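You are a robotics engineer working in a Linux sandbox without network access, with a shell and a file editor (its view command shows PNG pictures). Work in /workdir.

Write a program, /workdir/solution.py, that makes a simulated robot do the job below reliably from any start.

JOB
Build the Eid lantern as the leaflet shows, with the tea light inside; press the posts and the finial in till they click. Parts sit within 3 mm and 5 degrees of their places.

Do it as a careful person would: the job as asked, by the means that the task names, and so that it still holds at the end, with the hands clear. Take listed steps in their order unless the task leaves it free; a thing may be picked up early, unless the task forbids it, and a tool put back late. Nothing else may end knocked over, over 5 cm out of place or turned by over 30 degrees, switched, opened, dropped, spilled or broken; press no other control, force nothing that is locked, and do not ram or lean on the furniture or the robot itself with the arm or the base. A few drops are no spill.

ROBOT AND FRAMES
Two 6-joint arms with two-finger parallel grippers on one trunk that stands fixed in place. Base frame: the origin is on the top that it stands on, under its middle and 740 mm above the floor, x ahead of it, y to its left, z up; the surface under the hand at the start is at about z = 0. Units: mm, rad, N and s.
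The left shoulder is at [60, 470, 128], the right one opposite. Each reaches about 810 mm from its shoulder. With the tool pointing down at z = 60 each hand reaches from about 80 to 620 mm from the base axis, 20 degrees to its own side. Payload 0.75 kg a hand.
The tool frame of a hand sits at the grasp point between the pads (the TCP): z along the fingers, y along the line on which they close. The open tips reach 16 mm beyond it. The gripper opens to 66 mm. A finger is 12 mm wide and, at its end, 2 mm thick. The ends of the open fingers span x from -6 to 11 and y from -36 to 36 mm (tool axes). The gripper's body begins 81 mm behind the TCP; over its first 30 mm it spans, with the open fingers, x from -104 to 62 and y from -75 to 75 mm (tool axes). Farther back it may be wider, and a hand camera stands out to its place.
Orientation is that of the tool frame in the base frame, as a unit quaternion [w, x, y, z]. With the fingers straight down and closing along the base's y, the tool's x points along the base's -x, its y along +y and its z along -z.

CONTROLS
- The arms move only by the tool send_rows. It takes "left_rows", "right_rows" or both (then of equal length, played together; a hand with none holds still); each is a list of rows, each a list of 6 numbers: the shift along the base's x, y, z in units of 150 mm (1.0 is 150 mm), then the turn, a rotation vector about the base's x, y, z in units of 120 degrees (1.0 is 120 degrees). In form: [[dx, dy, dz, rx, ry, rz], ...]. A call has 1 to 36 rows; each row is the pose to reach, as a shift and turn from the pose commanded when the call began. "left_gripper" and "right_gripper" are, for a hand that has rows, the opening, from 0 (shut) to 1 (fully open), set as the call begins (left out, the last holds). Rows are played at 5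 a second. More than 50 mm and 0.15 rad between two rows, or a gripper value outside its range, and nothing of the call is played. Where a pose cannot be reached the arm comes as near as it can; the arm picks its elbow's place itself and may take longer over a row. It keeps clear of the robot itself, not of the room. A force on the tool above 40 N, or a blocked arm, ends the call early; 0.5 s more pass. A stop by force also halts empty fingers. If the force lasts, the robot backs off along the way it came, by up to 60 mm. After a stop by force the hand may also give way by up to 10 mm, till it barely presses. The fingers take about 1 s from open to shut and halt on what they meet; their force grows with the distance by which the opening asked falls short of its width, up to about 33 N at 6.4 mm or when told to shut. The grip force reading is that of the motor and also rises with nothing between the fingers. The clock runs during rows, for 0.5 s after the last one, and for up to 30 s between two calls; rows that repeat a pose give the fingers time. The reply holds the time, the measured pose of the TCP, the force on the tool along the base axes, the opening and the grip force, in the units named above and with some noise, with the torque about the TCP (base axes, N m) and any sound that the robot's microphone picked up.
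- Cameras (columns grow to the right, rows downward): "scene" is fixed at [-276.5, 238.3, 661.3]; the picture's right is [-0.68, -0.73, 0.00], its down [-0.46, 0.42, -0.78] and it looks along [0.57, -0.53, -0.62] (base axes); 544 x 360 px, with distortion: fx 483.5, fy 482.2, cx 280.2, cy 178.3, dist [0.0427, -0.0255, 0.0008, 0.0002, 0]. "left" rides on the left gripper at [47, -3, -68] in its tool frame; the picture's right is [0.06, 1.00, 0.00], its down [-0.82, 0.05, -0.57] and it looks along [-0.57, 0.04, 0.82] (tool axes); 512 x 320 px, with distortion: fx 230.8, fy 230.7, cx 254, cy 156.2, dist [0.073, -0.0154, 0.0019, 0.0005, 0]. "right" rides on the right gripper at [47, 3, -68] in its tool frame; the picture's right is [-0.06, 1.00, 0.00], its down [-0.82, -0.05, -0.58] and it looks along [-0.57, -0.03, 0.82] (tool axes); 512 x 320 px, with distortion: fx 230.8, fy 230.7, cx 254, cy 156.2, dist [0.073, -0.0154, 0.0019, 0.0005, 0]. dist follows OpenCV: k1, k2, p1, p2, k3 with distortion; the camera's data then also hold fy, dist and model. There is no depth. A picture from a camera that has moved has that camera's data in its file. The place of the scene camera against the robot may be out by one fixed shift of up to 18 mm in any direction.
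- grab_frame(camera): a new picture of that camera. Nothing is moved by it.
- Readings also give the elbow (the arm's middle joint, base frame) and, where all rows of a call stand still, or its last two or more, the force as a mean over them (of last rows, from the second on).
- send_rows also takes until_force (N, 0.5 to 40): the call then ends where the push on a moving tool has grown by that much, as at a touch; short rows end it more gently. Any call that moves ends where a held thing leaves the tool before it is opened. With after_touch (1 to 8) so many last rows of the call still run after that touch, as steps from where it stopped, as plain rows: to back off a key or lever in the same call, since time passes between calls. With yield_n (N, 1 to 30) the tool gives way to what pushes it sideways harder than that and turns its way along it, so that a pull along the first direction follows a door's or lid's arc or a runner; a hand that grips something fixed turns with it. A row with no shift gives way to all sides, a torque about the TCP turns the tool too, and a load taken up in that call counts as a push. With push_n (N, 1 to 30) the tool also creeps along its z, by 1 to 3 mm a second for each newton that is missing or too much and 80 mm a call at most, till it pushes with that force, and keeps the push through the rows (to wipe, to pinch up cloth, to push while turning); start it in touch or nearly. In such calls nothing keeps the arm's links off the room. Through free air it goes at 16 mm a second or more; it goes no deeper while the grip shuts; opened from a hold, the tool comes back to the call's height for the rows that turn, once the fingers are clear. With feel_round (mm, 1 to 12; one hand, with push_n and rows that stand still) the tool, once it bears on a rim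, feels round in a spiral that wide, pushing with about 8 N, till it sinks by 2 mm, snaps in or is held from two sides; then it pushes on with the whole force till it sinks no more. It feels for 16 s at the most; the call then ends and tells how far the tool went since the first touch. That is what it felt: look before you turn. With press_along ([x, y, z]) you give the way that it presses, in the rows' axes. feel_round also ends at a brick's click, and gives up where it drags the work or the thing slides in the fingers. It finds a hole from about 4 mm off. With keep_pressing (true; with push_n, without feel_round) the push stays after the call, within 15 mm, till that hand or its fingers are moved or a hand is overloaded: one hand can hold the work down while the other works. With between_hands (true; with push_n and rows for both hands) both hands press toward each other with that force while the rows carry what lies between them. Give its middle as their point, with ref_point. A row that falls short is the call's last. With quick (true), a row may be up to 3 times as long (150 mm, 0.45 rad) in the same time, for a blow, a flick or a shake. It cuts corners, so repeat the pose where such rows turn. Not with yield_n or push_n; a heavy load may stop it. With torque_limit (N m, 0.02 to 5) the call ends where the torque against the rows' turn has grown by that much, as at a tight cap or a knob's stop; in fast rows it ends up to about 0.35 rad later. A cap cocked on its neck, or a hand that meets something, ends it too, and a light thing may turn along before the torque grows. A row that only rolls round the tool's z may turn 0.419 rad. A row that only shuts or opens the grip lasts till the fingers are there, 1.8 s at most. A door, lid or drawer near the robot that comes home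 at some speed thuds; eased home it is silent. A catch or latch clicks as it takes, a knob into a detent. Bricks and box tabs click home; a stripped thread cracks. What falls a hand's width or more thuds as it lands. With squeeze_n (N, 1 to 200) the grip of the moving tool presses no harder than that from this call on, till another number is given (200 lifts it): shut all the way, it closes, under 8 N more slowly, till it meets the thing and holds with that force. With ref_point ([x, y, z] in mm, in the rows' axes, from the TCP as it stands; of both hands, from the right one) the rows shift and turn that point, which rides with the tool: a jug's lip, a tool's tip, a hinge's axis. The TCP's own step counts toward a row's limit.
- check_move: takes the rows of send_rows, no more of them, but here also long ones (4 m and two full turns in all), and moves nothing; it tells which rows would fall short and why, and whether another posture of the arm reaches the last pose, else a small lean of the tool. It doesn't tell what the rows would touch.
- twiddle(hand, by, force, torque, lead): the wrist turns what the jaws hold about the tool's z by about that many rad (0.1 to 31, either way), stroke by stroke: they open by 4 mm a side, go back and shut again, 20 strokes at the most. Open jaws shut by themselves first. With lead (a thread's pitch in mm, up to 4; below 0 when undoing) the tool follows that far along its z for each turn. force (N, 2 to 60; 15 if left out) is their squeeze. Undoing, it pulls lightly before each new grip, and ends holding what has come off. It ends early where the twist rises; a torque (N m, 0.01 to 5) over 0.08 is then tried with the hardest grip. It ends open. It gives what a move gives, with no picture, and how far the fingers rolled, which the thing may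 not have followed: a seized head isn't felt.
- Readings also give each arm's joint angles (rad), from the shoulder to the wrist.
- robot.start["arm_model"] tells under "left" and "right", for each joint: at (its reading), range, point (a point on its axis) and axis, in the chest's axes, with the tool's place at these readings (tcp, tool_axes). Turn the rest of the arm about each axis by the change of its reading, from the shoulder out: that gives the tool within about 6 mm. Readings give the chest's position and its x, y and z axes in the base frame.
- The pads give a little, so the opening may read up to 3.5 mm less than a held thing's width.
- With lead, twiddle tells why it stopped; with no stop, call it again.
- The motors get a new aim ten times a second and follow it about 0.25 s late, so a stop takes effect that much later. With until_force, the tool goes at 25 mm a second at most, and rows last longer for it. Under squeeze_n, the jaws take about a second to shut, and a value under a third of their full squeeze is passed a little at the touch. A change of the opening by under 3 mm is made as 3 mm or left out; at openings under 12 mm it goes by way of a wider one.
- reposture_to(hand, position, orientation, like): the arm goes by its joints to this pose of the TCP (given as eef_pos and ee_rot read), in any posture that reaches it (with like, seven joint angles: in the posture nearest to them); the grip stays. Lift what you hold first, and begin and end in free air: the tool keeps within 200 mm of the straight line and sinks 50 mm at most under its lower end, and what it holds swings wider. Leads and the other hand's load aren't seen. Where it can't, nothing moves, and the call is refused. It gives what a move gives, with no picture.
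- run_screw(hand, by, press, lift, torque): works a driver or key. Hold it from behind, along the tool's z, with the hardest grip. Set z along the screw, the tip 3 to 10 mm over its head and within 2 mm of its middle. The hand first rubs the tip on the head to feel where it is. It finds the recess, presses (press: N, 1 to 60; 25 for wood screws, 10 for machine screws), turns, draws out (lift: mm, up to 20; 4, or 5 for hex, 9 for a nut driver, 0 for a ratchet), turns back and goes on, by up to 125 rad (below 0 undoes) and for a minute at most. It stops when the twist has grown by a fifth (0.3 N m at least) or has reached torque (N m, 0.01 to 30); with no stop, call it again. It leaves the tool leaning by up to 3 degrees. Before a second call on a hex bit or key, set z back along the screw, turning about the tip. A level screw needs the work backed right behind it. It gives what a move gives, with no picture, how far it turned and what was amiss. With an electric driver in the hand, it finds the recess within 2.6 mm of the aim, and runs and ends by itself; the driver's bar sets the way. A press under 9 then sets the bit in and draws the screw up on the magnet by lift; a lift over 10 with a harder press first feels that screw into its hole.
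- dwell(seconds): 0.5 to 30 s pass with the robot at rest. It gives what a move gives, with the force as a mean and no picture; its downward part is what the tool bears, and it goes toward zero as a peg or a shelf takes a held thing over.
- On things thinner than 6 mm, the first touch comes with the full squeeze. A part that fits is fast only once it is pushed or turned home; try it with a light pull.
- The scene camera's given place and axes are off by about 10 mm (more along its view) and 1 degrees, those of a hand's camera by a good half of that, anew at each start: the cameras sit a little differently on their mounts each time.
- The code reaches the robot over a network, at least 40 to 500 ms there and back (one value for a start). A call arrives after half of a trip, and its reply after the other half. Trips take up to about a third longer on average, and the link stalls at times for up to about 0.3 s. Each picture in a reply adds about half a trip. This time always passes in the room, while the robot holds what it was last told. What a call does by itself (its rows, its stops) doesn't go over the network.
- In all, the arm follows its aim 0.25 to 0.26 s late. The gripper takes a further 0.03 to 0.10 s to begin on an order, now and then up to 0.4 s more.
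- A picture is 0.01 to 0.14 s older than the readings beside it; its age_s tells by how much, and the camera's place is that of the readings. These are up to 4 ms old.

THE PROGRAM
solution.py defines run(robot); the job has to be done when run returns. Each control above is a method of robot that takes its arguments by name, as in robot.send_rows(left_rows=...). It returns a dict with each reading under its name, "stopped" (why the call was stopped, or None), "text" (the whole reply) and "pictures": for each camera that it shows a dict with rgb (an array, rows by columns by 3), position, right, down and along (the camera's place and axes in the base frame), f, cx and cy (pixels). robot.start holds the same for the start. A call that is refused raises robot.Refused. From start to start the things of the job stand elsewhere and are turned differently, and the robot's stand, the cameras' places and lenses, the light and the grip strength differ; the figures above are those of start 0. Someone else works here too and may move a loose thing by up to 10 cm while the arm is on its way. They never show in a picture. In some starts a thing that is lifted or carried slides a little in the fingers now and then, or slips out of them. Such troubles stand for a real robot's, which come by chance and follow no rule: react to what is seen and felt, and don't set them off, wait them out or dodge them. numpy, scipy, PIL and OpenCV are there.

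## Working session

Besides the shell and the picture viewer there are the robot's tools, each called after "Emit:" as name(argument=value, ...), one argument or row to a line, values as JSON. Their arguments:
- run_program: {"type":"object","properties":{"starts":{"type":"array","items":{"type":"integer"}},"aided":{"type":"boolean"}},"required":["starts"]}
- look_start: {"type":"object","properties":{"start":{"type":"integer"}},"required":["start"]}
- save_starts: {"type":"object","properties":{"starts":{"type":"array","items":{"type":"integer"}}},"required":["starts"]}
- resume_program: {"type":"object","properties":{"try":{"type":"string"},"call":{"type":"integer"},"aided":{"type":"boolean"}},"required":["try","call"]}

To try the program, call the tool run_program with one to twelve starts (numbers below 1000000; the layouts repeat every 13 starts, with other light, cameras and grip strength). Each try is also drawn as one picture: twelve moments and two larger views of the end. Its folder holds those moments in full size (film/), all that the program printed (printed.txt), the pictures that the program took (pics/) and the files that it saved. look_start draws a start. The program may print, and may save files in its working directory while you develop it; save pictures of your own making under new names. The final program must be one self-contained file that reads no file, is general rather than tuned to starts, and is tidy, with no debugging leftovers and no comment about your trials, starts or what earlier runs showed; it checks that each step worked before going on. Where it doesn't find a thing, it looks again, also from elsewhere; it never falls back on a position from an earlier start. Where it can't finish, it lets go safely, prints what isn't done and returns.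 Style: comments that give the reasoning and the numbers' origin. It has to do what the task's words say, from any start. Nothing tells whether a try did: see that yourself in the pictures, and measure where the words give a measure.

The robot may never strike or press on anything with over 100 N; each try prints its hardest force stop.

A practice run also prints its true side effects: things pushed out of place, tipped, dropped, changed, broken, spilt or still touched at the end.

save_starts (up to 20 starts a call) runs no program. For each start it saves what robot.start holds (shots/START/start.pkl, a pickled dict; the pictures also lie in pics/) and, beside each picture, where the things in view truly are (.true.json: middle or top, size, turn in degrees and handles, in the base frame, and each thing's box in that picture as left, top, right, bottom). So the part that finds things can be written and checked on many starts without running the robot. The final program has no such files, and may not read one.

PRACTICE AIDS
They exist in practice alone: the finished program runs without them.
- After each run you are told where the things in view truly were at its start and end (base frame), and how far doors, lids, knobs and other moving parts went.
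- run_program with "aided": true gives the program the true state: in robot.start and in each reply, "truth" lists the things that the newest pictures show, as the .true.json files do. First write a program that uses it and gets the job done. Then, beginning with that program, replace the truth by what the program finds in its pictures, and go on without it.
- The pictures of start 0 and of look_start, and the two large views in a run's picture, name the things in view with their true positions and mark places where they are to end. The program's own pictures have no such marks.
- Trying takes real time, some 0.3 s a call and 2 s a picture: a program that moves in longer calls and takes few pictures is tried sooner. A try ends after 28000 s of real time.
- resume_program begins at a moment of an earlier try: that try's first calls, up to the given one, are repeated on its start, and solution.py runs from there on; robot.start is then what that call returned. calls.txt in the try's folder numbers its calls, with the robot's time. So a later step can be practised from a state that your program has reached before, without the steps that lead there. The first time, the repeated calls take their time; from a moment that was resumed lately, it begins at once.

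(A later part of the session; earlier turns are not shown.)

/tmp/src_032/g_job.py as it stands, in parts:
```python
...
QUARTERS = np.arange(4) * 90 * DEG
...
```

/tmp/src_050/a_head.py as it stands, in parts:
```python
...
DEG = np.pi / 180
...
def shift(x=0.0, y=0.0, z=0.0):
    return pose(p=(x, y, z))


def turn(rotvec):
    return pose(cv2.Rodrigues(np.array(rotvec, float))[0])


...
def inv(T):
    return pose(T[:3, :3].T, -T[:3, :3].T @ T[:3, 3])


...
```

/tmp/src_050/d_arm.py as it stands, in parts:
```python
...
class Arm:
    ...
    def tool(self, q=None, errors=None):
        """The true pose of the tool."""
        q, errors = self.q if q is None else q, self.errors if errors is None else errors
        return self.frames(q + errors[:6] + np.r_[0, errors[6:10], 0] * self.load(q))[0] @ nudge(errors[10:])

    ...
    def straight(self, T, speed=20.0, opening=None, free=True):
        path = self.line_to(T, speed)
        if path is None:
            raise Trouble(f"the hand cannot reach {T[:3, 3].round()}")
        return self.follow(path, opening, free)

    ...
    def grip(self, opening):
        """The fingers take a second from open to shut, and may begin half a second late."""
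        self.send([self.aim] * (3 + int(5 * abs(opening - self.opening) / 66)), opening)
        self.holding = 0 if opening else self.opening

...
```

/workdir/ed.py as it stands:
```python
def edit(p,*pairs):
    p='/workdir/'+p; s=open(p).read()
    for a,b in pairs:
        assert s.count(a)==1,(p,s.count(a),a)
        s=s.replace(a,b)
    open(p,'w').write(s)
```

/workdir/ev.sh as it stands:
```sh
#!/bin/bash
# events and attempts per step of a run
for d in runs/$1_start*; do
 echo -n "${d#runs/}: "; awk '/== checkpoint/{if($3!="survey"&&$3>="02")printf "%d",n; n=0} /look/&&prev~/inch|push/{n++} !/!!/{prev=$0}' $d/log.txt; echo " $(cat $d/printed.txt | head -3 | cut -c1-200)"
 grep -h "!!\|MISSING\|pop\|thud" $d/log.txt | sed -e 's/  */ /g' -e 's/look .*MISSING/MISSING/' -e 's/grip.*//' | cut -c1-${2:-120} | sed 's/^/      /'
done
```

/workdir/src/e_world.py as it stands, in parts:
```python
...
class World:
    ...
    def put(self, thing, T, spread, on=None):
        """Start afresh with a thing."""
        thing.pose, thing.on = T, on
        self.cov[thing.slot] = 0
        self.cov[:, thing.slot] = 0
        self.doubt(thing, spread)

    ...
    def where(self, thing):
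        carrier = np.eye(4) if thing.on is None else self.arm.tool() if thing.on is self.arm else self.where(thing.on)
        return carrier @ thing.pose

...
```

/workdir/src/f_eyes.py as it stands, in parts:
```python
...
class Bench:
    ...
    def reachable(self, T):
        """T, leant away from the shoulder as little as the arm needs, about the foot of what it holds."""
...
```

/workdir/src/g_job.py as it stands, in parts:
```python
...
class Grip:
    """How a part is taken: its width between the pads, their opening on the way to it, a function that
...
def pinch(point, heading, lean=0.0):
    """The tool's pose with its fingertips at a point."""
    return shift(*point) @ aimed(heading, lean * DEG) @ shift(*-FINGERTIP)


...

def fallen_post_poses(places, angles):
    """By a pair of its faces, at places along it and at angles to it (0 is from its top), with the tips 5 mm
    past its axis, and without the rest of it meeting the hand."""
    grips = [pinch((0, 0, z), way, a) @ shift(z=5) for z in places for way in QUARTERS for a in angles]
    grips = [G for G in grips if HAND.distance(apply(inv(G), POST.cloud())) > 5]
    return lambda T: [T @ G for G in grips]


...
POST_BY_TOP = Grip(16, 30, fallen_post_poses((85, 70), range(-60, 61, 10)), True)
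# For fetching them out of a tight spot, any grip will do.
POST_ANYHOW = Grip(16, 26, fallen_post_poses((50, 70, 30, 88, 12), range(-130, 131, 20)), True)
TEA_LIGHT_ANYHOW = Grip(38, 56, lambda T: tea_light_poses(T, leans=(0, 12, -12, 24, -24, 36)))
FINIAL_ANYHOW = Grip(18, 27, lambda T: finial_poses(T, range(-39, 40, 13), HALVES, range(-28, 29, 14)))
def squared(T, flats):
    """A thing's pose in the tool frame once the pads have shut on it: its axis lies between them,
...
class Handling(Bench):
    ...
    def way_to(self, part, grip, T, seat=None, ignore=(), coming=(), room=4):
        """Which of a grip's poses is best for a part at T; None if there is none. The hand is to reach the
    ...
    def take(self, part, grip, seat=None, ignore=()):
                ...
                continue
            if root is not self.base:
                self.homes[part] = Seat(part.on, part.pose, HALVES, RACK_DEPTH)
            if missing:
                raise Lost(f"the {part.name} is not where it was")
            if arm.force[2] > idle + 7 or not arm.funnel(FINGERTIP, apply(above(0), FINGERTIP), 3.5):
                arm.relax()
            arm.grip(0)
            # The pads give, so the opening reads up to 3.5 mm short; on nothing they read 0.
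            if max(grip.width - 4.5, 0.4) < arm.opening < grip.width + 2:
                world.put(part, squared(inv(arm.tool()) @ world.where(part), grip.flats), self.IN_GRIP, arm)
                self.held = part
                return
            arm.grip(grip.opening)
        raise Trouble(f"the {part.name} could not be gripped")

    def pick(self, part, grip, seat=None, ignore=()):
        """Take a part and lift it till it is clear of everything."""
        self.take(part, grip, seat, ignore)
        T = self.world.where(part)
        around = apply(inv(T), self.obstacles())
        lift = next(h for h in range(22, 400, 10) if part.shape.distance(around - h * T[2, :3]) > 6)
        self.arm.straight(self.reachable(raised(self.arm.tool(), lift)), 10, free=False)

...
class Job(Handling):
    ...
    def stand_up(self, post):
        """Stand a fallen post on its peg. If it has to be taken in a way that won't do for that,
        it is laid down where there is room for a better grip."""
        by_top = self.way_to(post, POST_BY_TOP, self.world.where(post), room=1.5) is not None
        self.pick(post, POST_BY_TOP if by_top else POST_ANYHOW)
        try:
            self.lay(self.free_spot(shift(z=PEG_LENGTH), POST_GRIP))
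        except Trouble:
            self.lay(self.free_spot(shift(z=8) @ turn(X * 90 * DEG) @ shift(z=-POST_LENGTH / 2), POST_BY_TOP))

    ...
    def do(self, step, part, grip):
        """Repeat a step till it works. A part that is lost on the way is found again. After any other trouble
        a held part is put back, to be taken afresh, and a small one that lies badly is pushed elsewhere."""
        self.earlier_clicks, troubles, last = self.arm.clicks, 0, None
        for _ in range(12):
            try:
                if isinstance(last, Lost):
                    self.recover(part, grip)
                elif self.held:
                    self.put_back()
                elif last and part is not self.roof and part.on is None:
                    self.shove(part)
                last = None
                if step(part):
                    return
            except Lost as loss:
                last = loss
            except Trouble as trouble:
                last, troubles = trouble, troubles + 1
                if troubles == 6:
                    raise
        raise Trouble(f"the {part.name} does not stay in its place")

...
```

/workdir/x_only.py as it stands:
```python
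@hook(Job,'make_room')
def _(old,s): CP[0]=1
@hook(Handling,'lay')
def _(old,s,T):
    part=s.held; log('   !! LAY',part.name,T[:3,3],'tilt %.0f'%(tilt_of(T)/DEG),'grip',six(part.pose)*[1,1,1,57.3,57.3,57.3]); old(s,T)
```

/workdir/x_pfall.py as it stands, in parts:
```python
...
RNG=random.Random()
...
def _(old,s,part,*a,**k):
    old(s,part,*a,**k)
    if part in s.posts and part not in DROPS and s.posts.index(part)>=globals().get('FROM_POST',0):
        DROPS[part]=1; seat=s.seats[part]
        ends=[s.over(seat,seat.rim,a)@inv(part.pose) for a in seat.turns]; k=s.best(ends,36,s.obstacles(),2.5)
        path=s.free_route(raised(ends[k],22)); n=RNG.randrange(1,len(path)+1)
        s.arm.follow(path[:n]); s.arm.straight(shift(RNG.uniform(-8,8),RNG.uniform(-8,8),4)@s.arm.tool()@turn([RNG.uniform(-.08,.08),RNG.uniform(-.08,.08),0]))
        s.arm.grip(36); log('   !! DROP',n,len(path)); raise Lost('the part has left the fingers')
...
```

```bash
cd /workdir; cat > /tmp/e.py <<'E'
from ed import edit
edit('src/g_job.py',
('''def fallen_post_poses(places, angles):
    """By a pair of its faces, at places along it and at angles to it (0 is from its top), with the tips 5 mm
    past its axis, and without the rest of it meeting the hand."""
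    grips = [pinch((0, 0, z), way, a) @ shift(z=5) for z in places for way in QUARTERS for a in angles]
''','''def fallen_post_poses(places, angles, rolls=(0,)):
    """At places along it, at angles to it (0 is from its top) and rolled against its faces, with the tips
    5 mm past its axis, and without the rest of it meeting the hand."""
    grips = [pinch((0, 0, z), way + roll * DEG, a) @ shift(z=5)
             for z, way, a, roll in itertools.product(places, QUARTERS, angles, rolls)]
'''),
('''POST_ANYHOW = Grip(16, 26, fallen_post_poses((50, 70, 30, 88, 12), range(-130, 131, 20)), True)
''','''POST_ANYHOW = [Grip(16, 28, fallen_post_poses((50, 70, 30, 92, 8), range(-130, 131, 10), (roll, -roll)), True)
               for roll in (0, 16, 32)]
'''),
('''def fallen_post_poses(places, angles, rolls=(0,)):''','''def fallen_post_poses(places, angles, roll=0):'''),
('''pinch((0, 0, z), way + roll * DEG, a) @ shift(z=5)
             for z, way, a, roll in itertools.product(places, QUARTERS, angles, rolls)]''','''pinch((0, 0, z), way + off * DEG, a) @ shift(z=5)
             for z, way, a, off in itertools.product(places, QUARTERS, angles, sorted({roll, -roll}))]'''),
('''range(-130, 131, 10), (roll, -roll)), True)''','''range(-130, 131, 10), roll), True)'''),
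('''            # The pads give, so the opening reads up to 3.5 mm short; on nothing they read 0.
            if max(grip.width - 4.5, 0.4) < arm.opening < grip.width + 2:
                world.put(part, squared(inv(arm.tool()) @ world.where(part), grip.flats), self.IN_GRIP, arm)
''','''            # The pads give, so the opening reads up to 3.5 mm short; on nothing they read 0.
            # A loose post may be caught by two of its edges, which are 22.6 mm apart.
            if max(grip.width - 4.5, 0.4) < arm.opening < (23 if root in self.posts else grip.width + 2):
                flats = grip.flats and arm.opening < grip.width + 2
                world.put(part, squared(inv(arm.tool()) @ world.where(part), flats), self.IN_GRIP, arm)
'''),
('''        by_top = self.way_to(post, POST_BY_TOP, self.world.where(post), room=1.5) is not None
        self.pick(post, POST_BY_TOP if by_top else POST_ANYHOW)
''','''        grips = [POST_BY_TOP] + POST_ANYHOW
        T = self.world.where(post)
        self.pick(post, next((grip for grip in grips if self.way_to(post, grip, T, room=1.5) is not None), grips[-1]))
'''),
('''        for _ in range(12):
            try:''','''        for _ in range(16):
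            try:'''))
edit('x_pfall.py',("s.arm.straight(shift(RNG.uniform(-8,8),RNG.uniform(-8,8),4)@s.arm.tool()@turn([RNG.uniform(-.08,.08),RNG.uniform(-.08,.08),0]))",
"s.arm.straight(s.reachable(shift(RNG.uniform(-8,8),RNG.uniform(-8,8),4)@s.arm.tool()@turn([RNG.uniform(-.12,.12),RNG.uniform(-.12,.12),0])))"))
E
PYTHONPATH=. python3 /tmp/e.py; ./build.sh x_all.py x_pfall.py x_only.py
```

```text
2298 solution.py
```

Emit:
run_program(
  starts=[77,80,82,83,84,85],
  aided=true,
)

```text
start 77: the program ran to its end; ended at 496 s after 321 calls; force stops 0; side effects: none; picture: runs/053_start77/film.png
truly, at the start (base frame, mm): lantern base middle [284.0, -191.0, 11.0], turned 174.0 degrees; green lantern panel middle [417.0, -26.0, 57.0], turned -101.0 degrees; purple lantern panel middle [384.0, -19.0, 57.0], turned -101.0 degrees; purple lantern panel middle [317.0, -6.0, 57.0], turned -101.0 degrees; green lantern panel middle [350.0, -12.0, 57.0], turned -101.0 degrees; battery tea light middle [93.0, -231.0, 18.0], turned -60.0 degrees; lantern roof middle [327.0, -416.0, 39.0], turned -116.0 degrees; lantern post middle [219.0, 42.0, 65.0], turned -101.0 degrees; lantern post middle [208.0, -13.0, 65.0], turned -101.0 degrees; lantern post middle [273.0, 31.0, 65.0], turned -101.0 degrees; lantern post middle [262.0, -23.0, 65.0], turned -101.0 degrees; crescent finial middle [392.0, -231.0, 9.0], turned 143.0 degrees; green t-shirt middle [254.0, 258.0, 23.0], its own corners (two of the hem, then the upper outer ends) [[165.0, 238.0, 2.0], [235.0, 179.0, 15.0], [309.0, 170.0, 11.0], [219.0, 359.0, 1.0]], the middle of its top edge [361.0, 225.0, 14.0], 24% lying open; lantern parts board middle [311.0, -391.0, 10.0], turned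 -88.0 degrees; lantern leaflet middle [569.0, -170.0, 133.0], turned -90.0 degrees
truly, at the end (base frame, mm): lantern base middle [283.0, -195.0, 11.0], turned 174.0 degrees; green lantern panel middle [415.0, -25.0, 56.0], turned -101.0 degrees; purple lantern panel middle [382.0, -19.0, 56.0], turned -101.0 degrees; purple lantern panel middle [315.0, -6.0, 56.0], turned -101.0 degrees; green lantern panel middle [348.0, -12.0, 56.0], turned -101.0 degrees; battery tea light middle [93.0, -231.0, 18.0], turned -60.0 degrees; lantern roof middle [327.0, -416.0, 39.0], turned -116.0 degrees; lantern post middle [237.0, -232.0, 62.0], turned -96.0 degrees; lantern post middle [245.0, -149.0, 62.0], turned -97.0 degrees; lantern post middle [320.0, -241.0, 62.0], turned 175.0 degrees; lantern post middle [329.0, -157.0, 62.0], turned -95.0 degrees; crescent finial middle [389.0, -232.0, 9.0], turned 132.0 degrees; green t-shirt middle [254.0, 258.0, 23.0], its own corners (two of the hem, then the upper outer ends) [[165.0, 238.0, 2.0], [235.0, 179.0, 15.0], [309.0, 170.0, 11.0], [219.0, 359.0, 1.0]], the middle of its top edge [361.0, 225.0, 14.0], 24% lying open; lantern parts board middle [311.0, -391.0, 10.0], turned -88.0 degrees; lantern parts rack middle [306.0, -4.0, 11.0], turned -101.0 degrees; lantern leaflet middle [569.0, -170.0, 133.0], turned -90.0 degrees
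The lantern is built.

start 80: the program ran to its end; ended at 769 s after 410 calls; force stops 0; side effects: none; picture: runs/053_start80/film.png
truly, at the start (base frame, mm): lantern base middle [330.0, -213.0, 11.0], turned 171.0 degrees; green lantern panel middle [420.0, 38.0, 57.0], turned -67.0 degrees; purple lantern panel middle [389.0, 25.0, 57.0], turned -67.0 degrees; purple lantern panel middle [326.0, -2.0, 57.0], turned -67.0 degrees; green lantern panel middle [357.0, 11.0, 57.0], turned -67.0 degrees; battery tea light middle [229.0, -354.0, 26.0], turned -151.0 degrees; lantern roof middle [423.0, -448.0, 39.0], turned 1.0 degrees; lantern post middle [218.0, -18.0, 65.0], turned -67.0 degrees; lantern post middle [240.0, -69.0, 65.0], turned -67.0 degrees; lantern post middle [269.0, 4.0, 65.0], turned -67.0 degrees; lantern post middle [291.0, -48.0, 65.0], turned -67.0 degrees; crescent finial middle [151.0, -272.0, 9.0], turned 148.0 degrees; lantern parts board middle [322.0, -439.0, 10.0], turned -98.0 degrees; green t-shirt middle [304.0, 208.0, 23.0], its own corners (two of the hem, then the upper outer ends) [[215.0, 188.0, 2.0], [285.0, 129.0, 15.0], [359.0, 120.0, 11.0], [269.0, 309.0, 1.0]], the middle of its top edge [411.0, 175.0, 14.0], 24% lying open; lantern leaflet middle [619.0, -220.0, 133.0], turned -90.0 degrees
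truly, at the end (base frame, mm): lantern base middle [326.0, -218.0, 11.0], turned 171.0 degrees; green lantern panel middle [419.0, 37.0, 56.0], turned -67.0 degrees; purple lantern panel middle [388.0, 24.0, 57.0], turned -67.0 degrees; purple lantern panel middle [325.0, -3.0, 57.0], turned -67.0 degrees; green lantern panel middle [357.0, 11.0, 57.0], turned -67.0 degrees; battery tea light middle [229.0, -354.0, 26.0], turned -151.0 degrees; lantern roof middle [423.0, -448.0, 39.0], turned 1.0 degrees; lantern post middle [278.0, -253.0, 62.0], turned 171.0 degrees; lantern post middle [291.0, -170.0, 62.0], turned 81.0 degrees; lantern post middle [361.0, -265.0, 62.0], turned -8.0 degrees; lantern post middle [374.0, -182.0, 62.0], turned -99.0 degrees; crescent finial middle [151.0, -272.0, 9.0], turned 148.0 degrees; lantern parts board middle [322.0, -439.0, 10.0], turned -98.0 degrees; green t-shirt middle [304.0, 208.0, 23.0], its own corners (two of the hem, then the upper outer ends) [[215.0, 188.0, 2.0], [285.0, 129.0, 15.0], [359.0, 120.0, 11.0], [269.0, 309.0, 1.0]], the middle of its top edge [411.0, 175.0, 14.0], 24% lying open; lantern parts rack middle [316.0, -7.0, 11.0], turned -67.0 degrees; lantern leaflet middle [619.0, -220.0, 133.0], turned -90.0 degrees
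The lantern is built.

start 82: the program ran to its end; ended at 559 s after 386 calls; force stops 0; side effects: none; picture: runs/053_start82/film.png
truly, at the start (base frame, mm): lantern base middle [281.0, -191.0, 11.0], turned 177.0 degrees; green lantern panel middle [462.0, -46.0, 57.0], turned -96.0 degrees; purple lantern panel middle [428.0, -43.0, 57.0], turned -96.0 degrees; purple lantern panel middle [360.0, -36.0, 57.0], turned -96.0 degrees; green lantern panel middle [394.0, -40.0, 57.0], turned -96.0 degrees; battery tea light middle [349.0, -537.0, 18.0], turned -109.0 degrees; lantern roof middle [376.0, -325.0, 39.0], turned -88.0 degrees; lantern post middle [258.0, 2.0, 65.0], turned -96.0 degrees; lantern post middle [252.0, -54.0, 65.0], turned -96.0 degrees; lantern post middle [312.0, -4.0, 65.0], turned -96.0 degrees; lantern post middle [307.0, -59.0, 65.0], turned -96.0 degrees; crescent finial middle [203.0, -482.0, 9.0], turned 40.0 degrees; lantern parts board middle [325.0, -405.0, 10.0], turned -90.0 degrees; green t-shirt middle [304.0, 208.0, 23.0], its own corners (two of the hem, then the upper outer ends) [[215.0, 188.0, 2.0], [285.0, 129.0, 15.0], [359.0, 120.0, 11.0], [269.0, 309.0, 1.0]], the middle of its top edge [411.0, 175.0, 14.0], 24% lying open; lantern leaflet middle [612.0, -211.0, 133.0], turned -92.0 degrees; lantern parts rack middle [349.0, -35.0, 11.0], turned -96.0 degrees
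truly, at the end (base frame, mm): lantern base middle [275.0, -197.0, 11.0], turned 178.0 degrees; green lantern panel middle [461.0, -46.0, 56.0], turned -95.0 degrees; purple lantern panel middle [427.0, -43.0, 56.0], turned -95.0 degrees; purple lantern panel middle [364.0, -37.0, 56.0], turned -95.0 degrees; green lantern panel middle [394.0, -40.0, 57.0], turned -95.0 degrees; battery tea light middle [349.0, -537.0, 18.0], turned -109.0 degrees; lantern roof middle [376.0, -325.0, 39.0], turned -88.0 degrees; lantern post middle [232.0, -237.0, 62.0], turned -92.0 degrees; lantern post middle [235.0, -153.0, 62.0], turned 87.0 degrees; lantern post middle [316.0, -241.0, 62.0], turned -2.0 degrees; lantern post middle [319.0, -157.0, 62.0], turned -92.0 degrees; crescent finial middle [203.0, -482.0, 9.0], turned 40.0 degrees; lantern parts board middle [325.0, -405.0, 10.0], turned -90.0 degrees; green t-shirt middle [304.0, 208.0, 23.0], its own corners (two of the hem, then the upper outer ends) [[215.0, 188.0, 2.0], [285.0, 129.0, 15.0], [359.0, 120.0, 11.0], [269.0, 309.0, 1.0]], the middle of its top edge [411.0, 175.0, 14.0], 24% lying open; lantern parts rack middle [349.0, -36.0, 11.0], turned -95.0 degrees; lantern leaflet middle [612.0, -211.0, 133.0], turned -92.0 degrees
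The lantern is built.

start 83: the program ran to its end; ended at 336 s after 222 calls; force stops 0; side effects: none; picture: runs/053_start83/film.png
truly, at the start (base frame, mm): lantern base middle [274.0, -146.0, 11.0], turned 178.0 degrees; green lantern panel middle [318.0, 32.0, 57.0], turned -89.0 degrees; purple lantern panel middle [284.0, 31.0, 57.0], turned -89.0 degrees; purple lantern panel middle [216.0, 31.0, 57.0], turned -89.0 degrees; green lantern panel middle [250.0, 31.0, 57.0], turned -89.0 degrees; battery tea light middle [409.0, -84.0, 18.0], turned -82.0 degrees; lantern roof middle [350.0, -438.0, 37.0], turned -121.0 degrees; lantern post middle [110.0, 57.0, 65.0], turned -89.0 degrees; lantern post middle [111.0, 1.0, 65.0], turned -89.0 degrees; lantern post middle [165.0, 58.0, 65.0], turned -89.0 degrees; lantern post middle [166.0, 2.0, 65.0], turned -89.0 degrees; crescent finial middle [93.0, -329.0, 9.0], turned 139.0 degrees; lantern parts board middle [272.0, -367.0, 10.0], turned -68.0 degrees; lantern leaflet middle [560.0, -200.0, 133.0], turned -92.0 degrees; green t-shirt middle [254.0, 258.0, 23.0], its own corners (two of the hem, then the upper outer ends) [[165.0, 238.0, 2.0], [235.0, 179.0, 15.0], [309.0, 170.0, 11.0], [219.0, 359.0, 1.0]], the middle of its top edge [361.0, 225.0, 14.0], 24% lying open
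truly, at the end (base frame, mm): lantern base middle [274.0, -147.0, 11.0], turned 178.0 degrees; green lantern panel middle [317.0, 31.0, 56.0], turned -89.0 degrees; purple lantern panel middle [283.0, 30.0, 56.0], turned -89.0 degrees; purple lantern panel middle [216.0, 29.0, 57.0], turned -89.0 degrees; green lantern panel middle [250.0, 30.0, 57.0], turned -89.0 degrees; battery tea light middle [409.0, -84.0, 18.0], turned -82.0 degrees; lantern roof middle [350.0, -438.0, 37.0], turned -121.0 degrees; lantern post middle [110.0, 55.0, 65.0], turned -89.0 degrees; lantern post middle [111.0, -1.0, 65.0], turned -89.0 degrees; lantern post middle [115.0, 34.0, 29.0], turned -88.0 degrees; lantern post middle [317.0, -106.0, 62.0], turned -92.0 degrees; crescent finial middle [93.0, -329.0, 9.0], turned 139.0 degrees; green t-shirt middle [254.0, 258.0, 23.0], its own corners (two of the hem, then the upper outer ends) [[165.0, 238.0, 2.0], [235.0, 179.0, 15.0], [309.0, 170.0, 11.0], [219.0, 359.0, 1.0]], the middle of its top edge [361.0, 225.0, 14.0], 24% lying open; lantern parts board middle [272.0, -367.0, 10.0], turned -68.0 degrees
Stopped: the post is nowhere to be seen. Not in place: post, post, post.

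start 84: the program ran to its end; ended at 227 s after 153 calls; force stops 0; side effects: none; picture: runs/053_start84/film.png
truly, at the start (base frame, mm): lantern base middle [338.0, -187.0, 11.0], turned -96.0 degrees; green lantern panel middle [402.0, 19.0, 57.0], turned -95.0 degrees; purple lantern panel middle [368.0, 22.0, 57.0], turned -95.0 degrees; purple lantern panel middle [300.0, 28.0, 57.0], turned -95.0 degrees; green lantern panel middle [334.0, 25.0, 57.0], turned -95.0 degrees; battery tea light middle [145.0, -158.0, 18.0], turned 165.0 degrees; lantern roof middle [319.0, -487.0, 37.0], turned -119.0 degrees; lantern post middle [198.0, 65.0, 65.0], turned -95.0 degrees; lantern post middle [193.0, 10.0, 65.0], turned -95.0 degrees; lantern post middle [252.0, 60.0, 65.0], turned -95.0 degrees; lantern post middle [247.0, 5.0, 65.0], turned -95.0 degrees; crescent finial middle [353.0, -373.0, 17.0], turned -174.0 degrees; lantern parts rack middle [290.0, 29.0, 11.0], turned -95.0 degrees; lantern parts board middle [280.0, -383.0, 10.0], turned -113.0 degrees; green t-shirt middle [304.0, 258.0, 23.0], its own corners (two of the hem, then the upper outer ends) [[215.0, 238.0, 2.0], [285.0, 179.0, 15.0], [359.0, 170.0, 11.0], [269.0, 359.0, 1.0]], the middle of its top edge [411.0, 225.0, 14.0], 24% lying open; lantern leaflet middle [587.0, -236.0, 133.0], turned -90.0 degrees
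truly, at the end (base frame, mm): lantern base middle [338.0, -187.0, 11.0], turned -96.0 degrees; green lantern panel middle [401.0, 19.0, 57.0], turned -95.0 degrees; purple lantern panel middle [367.0, 22.0, 57.0], turned -95.0 degrees; purple lantern panel middle [300.0, 28.0, 57.0], turned -95.0 degrees; green lantern panel middle [338.0, 24.0, 56.0], turned -95.0 degrees; battery tea light middle [145.0, -158.0, 18.0], turned 165.0 degrees; lantern roof middle [319.0, -487.0, 37.0], turned -119.0 degrees; lantern post middle [197.0, 65.0, 65.0], turned -95.0 degrees; lantern post middle [192.0, 9.0, 65.0], turned -95.0 degrees; lantern post middle [326.0, 40.0, 29.0], turned 171.0 degrees; lantern post middle [384.0, -150.0, 62.0], turned -95.0 degrees; crescent finial middle [353.0, -373.0, 17.0], turned -174.0 degrees; green t-shirt middle [304.0, 258.0, 23.0], its own corners (two of the hem, then the upper outer ends) [[215.0, 238.0, 2.0], [285.0, 179.0, 15.0], [359.0, 170.0, 11.0], [269.0, 359.0, 1.0]], the middle of its top edge [411.0, 225.0, 14.0], 24% lying open; lantern parts board middle [280.0, -383.0, 10.0], turned -113.0 degrees
Stopped: the post is nowhere to be seen. Not in place: post, post, post.

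start 85: the program ran to its end; ended at 195 s after 102 calls; force stops 0; side effects: none; picture: runs/053_start85/film.png
truly, at the start (base frame, mm): lantern base middle [372.0, -252.0, 11.0], turned 140.0 degrees; green lantern panel middle [381.0, -18.0, 57.0], turned -94.0 degrees; purple lantern panel middle [347.0, -16.0, 57.0], turned -94.0 degrees; purple lantern panel middle [279.0, -11.0, 57.0], turned -94.0 degrees; green lantern panel middle [313.0, -13.0, 57.0], turned -94.0 degrees; battery tea light middle [126.0, -339.0, 18.0], turned 2.0 degrees; lantern roof middle [384.0, -474.0, 39.0], turned 73.0 degrees; lantern post middle [175.0, 24.0, 65.0], turned -94.0 degrees; lantern post middle [172.0, -32.0, 65.0], turned -94.0 degrees; lantern post middle [230.0, 20.0, 65.0], turned -94.0 degrees; lantern post middle [226.0, -36.0, 65.0], turned -94.0 degrees; crescent finial middle [233.0, -281.0, 9.0], turned -175.0 degrees; lantern parts board middle [313.0, -444.0, 10.0], turned -92.0 degrees; lantern leaflet middle [584.0, -268.0, 133.0], turned -91.0 degrees; green t-shirt middle [304.0, 208.0, 23.0], its own corners (two of the hem, then the upper outer ends) [[215.0, 188.0, 2.0], [285.0, 129.0, 15.0], [359.0, 120.0, 11.0], [269.0, 309.0, 1.0]], the middle of its top edge [411.0, 175.0, 14.0], 24% lying open
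truly, at the end (base frame, mm): lantern base middle [372.0, -252.0, 11.0], turned 140.0 degrees; green lantern panel middle [381.0, -18.0, 57.0], turned -94.0 degrees; purple lantern panel middle [347.0, -16.0, 57.0], turned -94.0 degrees; purple lantern panel middle [279.0, -11.0, 57.0], turned -94.0 degrees; green lantern panel middle [313.0, -14.0, 57.0], turned -94.0 degrees; battery tea light middle [126.0, -339.0, 18.0], turned 2.0 degrees; lantern roof middle [384.0, -474.0, 39.0], turned 73.0 degrees; lantern post middle [175.0, 23.0, 65.0], turned -94.0 degrees; lantern post middle [172.0, -32.0, 65.0], turned -94.0 degrees; lantern post middle [230.0, 20.0, 65.0], turned -94.0 degrees; lantern post middle [258.0, 13.0, 16.0], turned 13.0 degrees; lantern parts rack middle [268.0, -11.0, 11.0], turned -94.0 degrees; green t-shirt middle [304.0, 208.0, 23.0], its own corners (two of the hem, then the upper outer ends) [[215.0, 188.0, 2.0], [285.0, 129.0, 15.0], [359.0, 120.0, 11.0], [269.0, 309.0, 1.0]], the middle of its top edge [411.0, 175.0, 14.0], 24% lying open; lantern parts board middle [313.0, -444.0, 10.0], turned -92.0 degrees; lantern leaflet middle [584.0, -268.0, 133.0], turned -91.0 degrees
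Stopped: the hand finds no way to take the post. Not in place: post, post, post, post.
```

```bash
cd /workdir; ./ev.sh 053 170 | grep -v "SLIDE\|thud\|SEARCH\|found post\|MISSING\|no free way to .*175\|free spot\|^ *[0-9]* [0-9.]* *$" | uniq | sed -e 's/array//g'
```

```text
053_start77: 1111 The lantern is built.
       !! DROP 4 6
       38 !! find_post True 13.1s (([ 396.36, -150.64, 9.05]), ([ 0.15, -0.99, 0. ])) true [([392.0, -143.0, 8.0], -164.0, 90)]
       !! LAY post [ 405. -150. 12.] tilt 0 
       !! DROP 10 20
      113 !! find_post True 11.0s (([ 302.18, -128.84, 22.12]), ([-0.34, -0.89, 0.29])) true [([299.0, -122.0, 22.0], -19.0, 73)]
       !! LAY post [ 405. -150. 12.] tilt 0 
       !! DROP 3 6
      184 !! find_post True 10.4s (([274.71, -93.96, 7.85]), ([ 0.99, -0.13, 0.01])) true [([272.0, -89.0, 8.0], -97.0, 90)]
      197 !! find_post True 10.0s (([ 199.77, -101.91, 7.21]), ([ 0.99, -0.12, 0.01])) true [([197.0, -98.0, 8.0], -96.0, 90)]
       !! LAY post [ 203.38 -112.39 8. ] tilt 90 
       !! LAY post [ 180. -100. 12.] tilt 0 
       !! DROP 9 20
      292 !! find_post True 12.7s (([264.81, -42.56, 69.4 ]), ([-0., -0., 1.])) true []
053_start80: 1111 The lantern is built.
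       !! DROP 10 10
       45 !! find_post True 15.3s (([ 393.3 , -120.94, 15.13]), ([ 0.1 , 0.98, -0.16])) true [([386.0, -118.0, 17.0], -5.0, 99)]
       !! LAY post [ 81.35 -163.47 8. ] tilt 90 
       !! LAY post [ 130. -175. 12.] tilt 0 
       !! DROP 2 20
       !! Trouble there is no free way to [333. 19. 158.]
       !! Trouble there is no free way to [202. 71. 158.]
      146 !! find_post True 10.3s (([273.4, 74. , 11.2]), ([-0.48, 0.87, -0.09])) true [([266.0, 75.0, 13.0], -67.0, 95)]
       !! LAY post [113.47 -52.81 8. ] tilt 90 
       !! LAY post [ 130. -100. 12.] tilt 0 
       !! DROP 10 10
       !! Lost the post is not where it was
      266 !! find_post True 15.4s (([ 319.84, -119.61, 21.04]), ([ 0.29, 0.95, -0.11])) true [([313.0, -117.0, 22.0], -16.0, 96)]
       !! LAY post [ 163.66 -113.03 8. ] tilt 90 
       !! LAY post [ 155. -125. 12.] tilt 0 
       !! DROP 10 21
      357 !! find_post True 11.8s (([ 258.82, -167.26, 6.84]), ([-0.18, -0.98, 0. ])) true [([253.0, -167.0, 8.0], 80.0, 90)]
       !! LAY post [ 305. -425. 19.99] tilt 0 
053_start82: 1111 The lantern is built.
       !! DROP 2 5
       46 !! find_post False 12.2s None true []
       56 !! find_post False 12.4s None true []
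       74 !! find_post True 12.4s (([322.88, -95.98, 56.03]), ([0.01, 0. , 1. ])) true []
       !! DROP 5 19
      134 !! find_post True 12.0s (([280.42, -58.33, 30.52]), ([-0.57, -0.82, 0. ])) true [([281.0, -54.0, 29.0], -3.0, 90)]
       !! LAY post [ 155. -100. 12.] tilt 0 
       !! DROP 4 5
      216 !! find_post True 10.5s (([ 178.02, -102.01, 9.12]), ([-0.61, 0.79, 0.01])) true [([180.0, -101.0, 8.0], -142.0, 90)]
       !! LAY post [ 177.42 -109.13 8. ] tilt 90 
       !! LAY post [ 155. -100. 12.] tilt 0 
       !! DROP 7 19
      315 !! find_post True 12.7s (([306.56, -17.24, 29.3 ]), ([ 1. , -0.07, -0.01])) true [([306.0, -15.0, 29.0], -93.0, 90)]
       !! LAY post [ 120.68 -149.12 8. ] tilt 90 
       !! LAY post [ 130. -150. 12.] tilt 0 
053_start83: 10 Stopped: the post is nowhere to be seen. Not in place: post, post, post.
       !! DROP 4 7
       39 !! find_post True 13.4s (([259.2 , -36.06, 55.37]), ([0., 0., 1.])) true [([269.0, -41.0, 56.0], -91.0, 0)]
       !! DROP 2 20
      103 !! find_post False 10.8s None true [([115.0, 34.0, 29.0], -88.0, 90)]
      113 !! find_post True 11.2s (([94.83, 30.74, 29.72]), ([ 1. , 0.05, -0.01])) true [([115.0, 34.0, 29.0], -88.0, 90)]
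       !! Trouble the hand finds no way to take the post
       !! SHOVE post [50.88 28.67 30.21]
      124 !! find_post True 11.2s (([95.03, 30.85, 29.63]), ([ 1. , 0.04, -0. ])) true [([115.0, 34.0, 29.0], -88.0, 90)]
       !! Trouble the hand finds no way to take the post
       !! SHOVE post [51.06 29. 29.72]
      135 !! find_post False 9.7s None true [([115.0, 34.0, 29.0], -88.0, 90)]
      145 !! find_post False 10.5s None true [([115.0, 34.0, 29.0], -88.0, 90)]
      155 !! find_post False 9.3s None true [([115.0, 34.0, 29.0], -88.0, 90)]
      169 !! find_post False 10.7s None true [([115.0, 34.0, 29.0], -88.0, 90)]
      179 !! find_post False 9.9s None true [([115.0, 34.0, 29.0], -88.0, 90)]
      189 !! find_post False 9.4s None true [([115.0, 34.0, 29.0], -88.0, 90)]
      199 !! find_post False 9.5s None true [([115.0, 34.0, 29.0], -88.0, 90)]
      213 !! find_post False 10.1s None true [([115.0, 34.0, 29.0], -88.0, 90)]
       log(' !! SHOVE',part.name,part.pose[:3,3]); old(s,part); log(' shoved to',part.pose[:3,3])
053_start84: 10 Stopped: the post is nowhere to be seen. Not in place: post, post, post.
       !! DROP 4 18
       !! Lost the post is not where it was
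       !! LAY post [ 230. -100. 12.] tilt 0 
       !! Lost the post is not where it was
       !! DROP 10 26
       !! Trouble there is no free way to [391. 16. 158.]
       !! Trouble there is no free way to [266. 81. 158.]
      110 !! find_post False 8.7s None true [([326.0, 40.0, 29.0], 171.0, 90)]
       !! Trouble there is no free way to [385. 88. 250.]
       !! Trouble there is no free way to [392. 23. 158.]
       !! Trouble there is no free way to [266. 88. 158.]
      126 !! find_post False 9.0s None true [([326.0, 40.0, 29.0], 171.0, 90)]
       !! Trouble there is no free way to [371. -30. 158.]
       !! Trouble there is no free way to [246. 36. 158.]
      138 !! find_post False 12.8s None true [([326.0, 40.0, 29.0], 171.0, 90)]
053_start85: 0 Stopped: the hand finds no way to take the post. Not in place: post, post, post, post.
       !! DROP 2 20
       46 !! find_post True 13.7s (([261.42, 12.01, 17.84]), ([ 0.09, 1. , -0.01])) true [([258.0, 13.0, 16.0], 13.0, 90)]
       !! Trouble the hand finds no way to take the post
       !! SHOVE post [257.49 -31.81 18.33]
       57 !! find_post True 12.2s (([260.73, 12.86, 16.52]), ([ 0.08, 1. , -0.01])) true [([258.0, 13.0, 16.0], 13.0, 90)]
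       !! Trouble the hand finds no way to take the post
       !! SHOVE post [257.05 -30.99 16.81]
       68 !! find_post True 12.1s (([260.56, 12.45, 18.02]), ([ 0.09, 1. , -0.01])) true [([258.0, 13.0, 16.0], 13.0, 90)]
       !! Trouble the hand finds no way to take the post
       !! SHOVE post [256.73 -31.38 18.25]
       79 !! find_post True 10.3s (([260.66, 12.53, 18.08]), ([ 0.08, 1. , -0. ])) true [([258.0, 13.0, 16.0], 13.0, 90)]
       !! Trouble the hand finds no way to take the post
       !! SHOVE post [256.95 -31.31 18.3 ]
       90 !! find_post True 11.6s (([260.41, 12.66, 18.24]), ([ 0.09, 1. , -0. ])) true [([258.0, 13.0, 16.0], 13.0, 90)]
       !! Trouble the hand finds no way to take the post
       !! SHOVE post [256.67 -31.18 18.3 ]
      101 !! find_post True 12.0s (([261.35, 12.79, 18.26]), ([ 0.09, 1. , -0.01])) true [([258.0, 13.0, 16.0], 13.0, 90)]
       !! Trouble the hand finds no way to take the post
```

```bash
cd /workdir && ls && wc -l src/*.py && cat build.sh && awk 'length>120{print FILENAME": "FNR": "length}' src/*.py
```

```text
__pycache__
build.sh
dev.py
devhooks.py
ed.py
ev.sh
geofit.py
kin.py
layouts.py
m_base.py
m_common.py
m_finger.py
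m_joint.py
m_joint2.py
m_joint3.py
m_joint4.py
m_kin.py
m_lag.py
m_rack.py
m_roof.py
mc.py
mc2.py
pics
pix.py
plot.py
relook.py
res.sh
runs
sheet.py
shots
slides.py
solution.py
src
start0
t1.py
t10.py
t11.py
t12.py
t13.py
t14.py
t15.py
t16.py
t17.py
t2.py
t3.py
t4.py
t5.py
t6.py
t7.py
t8.py
t9.py
t_click.py
t_cover.py
t_dir.py
t_err.py
t_fall.py
t_fin.py
t_fin2.py
t_find.py
t_fs.py
t_lean.py
t_mount.py
t_mount2.py
t_mount3.py
t_p.py
t_p2.py
t_rough.py
t_sh.py
t_sl.py
t_stand.py
t_stand2.py
t_up.py
t_wall.py
t_wall2.py
t_wall3.py
t_wall4.py
tmp
x_all.py
x_drop.py
x_fg.py
x_fin.py
x_joint.py
x_only.py
x_pan.py
x_pdrop.py
x_pdrop2.py
x_pfall.py
x_pop.py
x_posts.py
x_press.py
x_res.py
x_roof.py
x_roof2.py
x_survey.py
x_t.py
x_tea.py
    88 src/a_head.py
   368 src/b_vision.py
   155 src/c_shapes.py
   312 src/d_arm.py
   201 src/e_world.py
   355 src/f_eyes.py
   635 src/g_job.py
  2114 total
#!/bin/bash
# build.sh [experiment file]: with a file, a development build; without, the final program
cd /workdir
if [ -n "$1" ]; then cat src/*.py devhooks.py "$@" > solution.py; else cat src/*.py > solution.py; fi
python3 -m py_compile solution.py && wc -l solution.py
src/e_world.py: 117: 121
```

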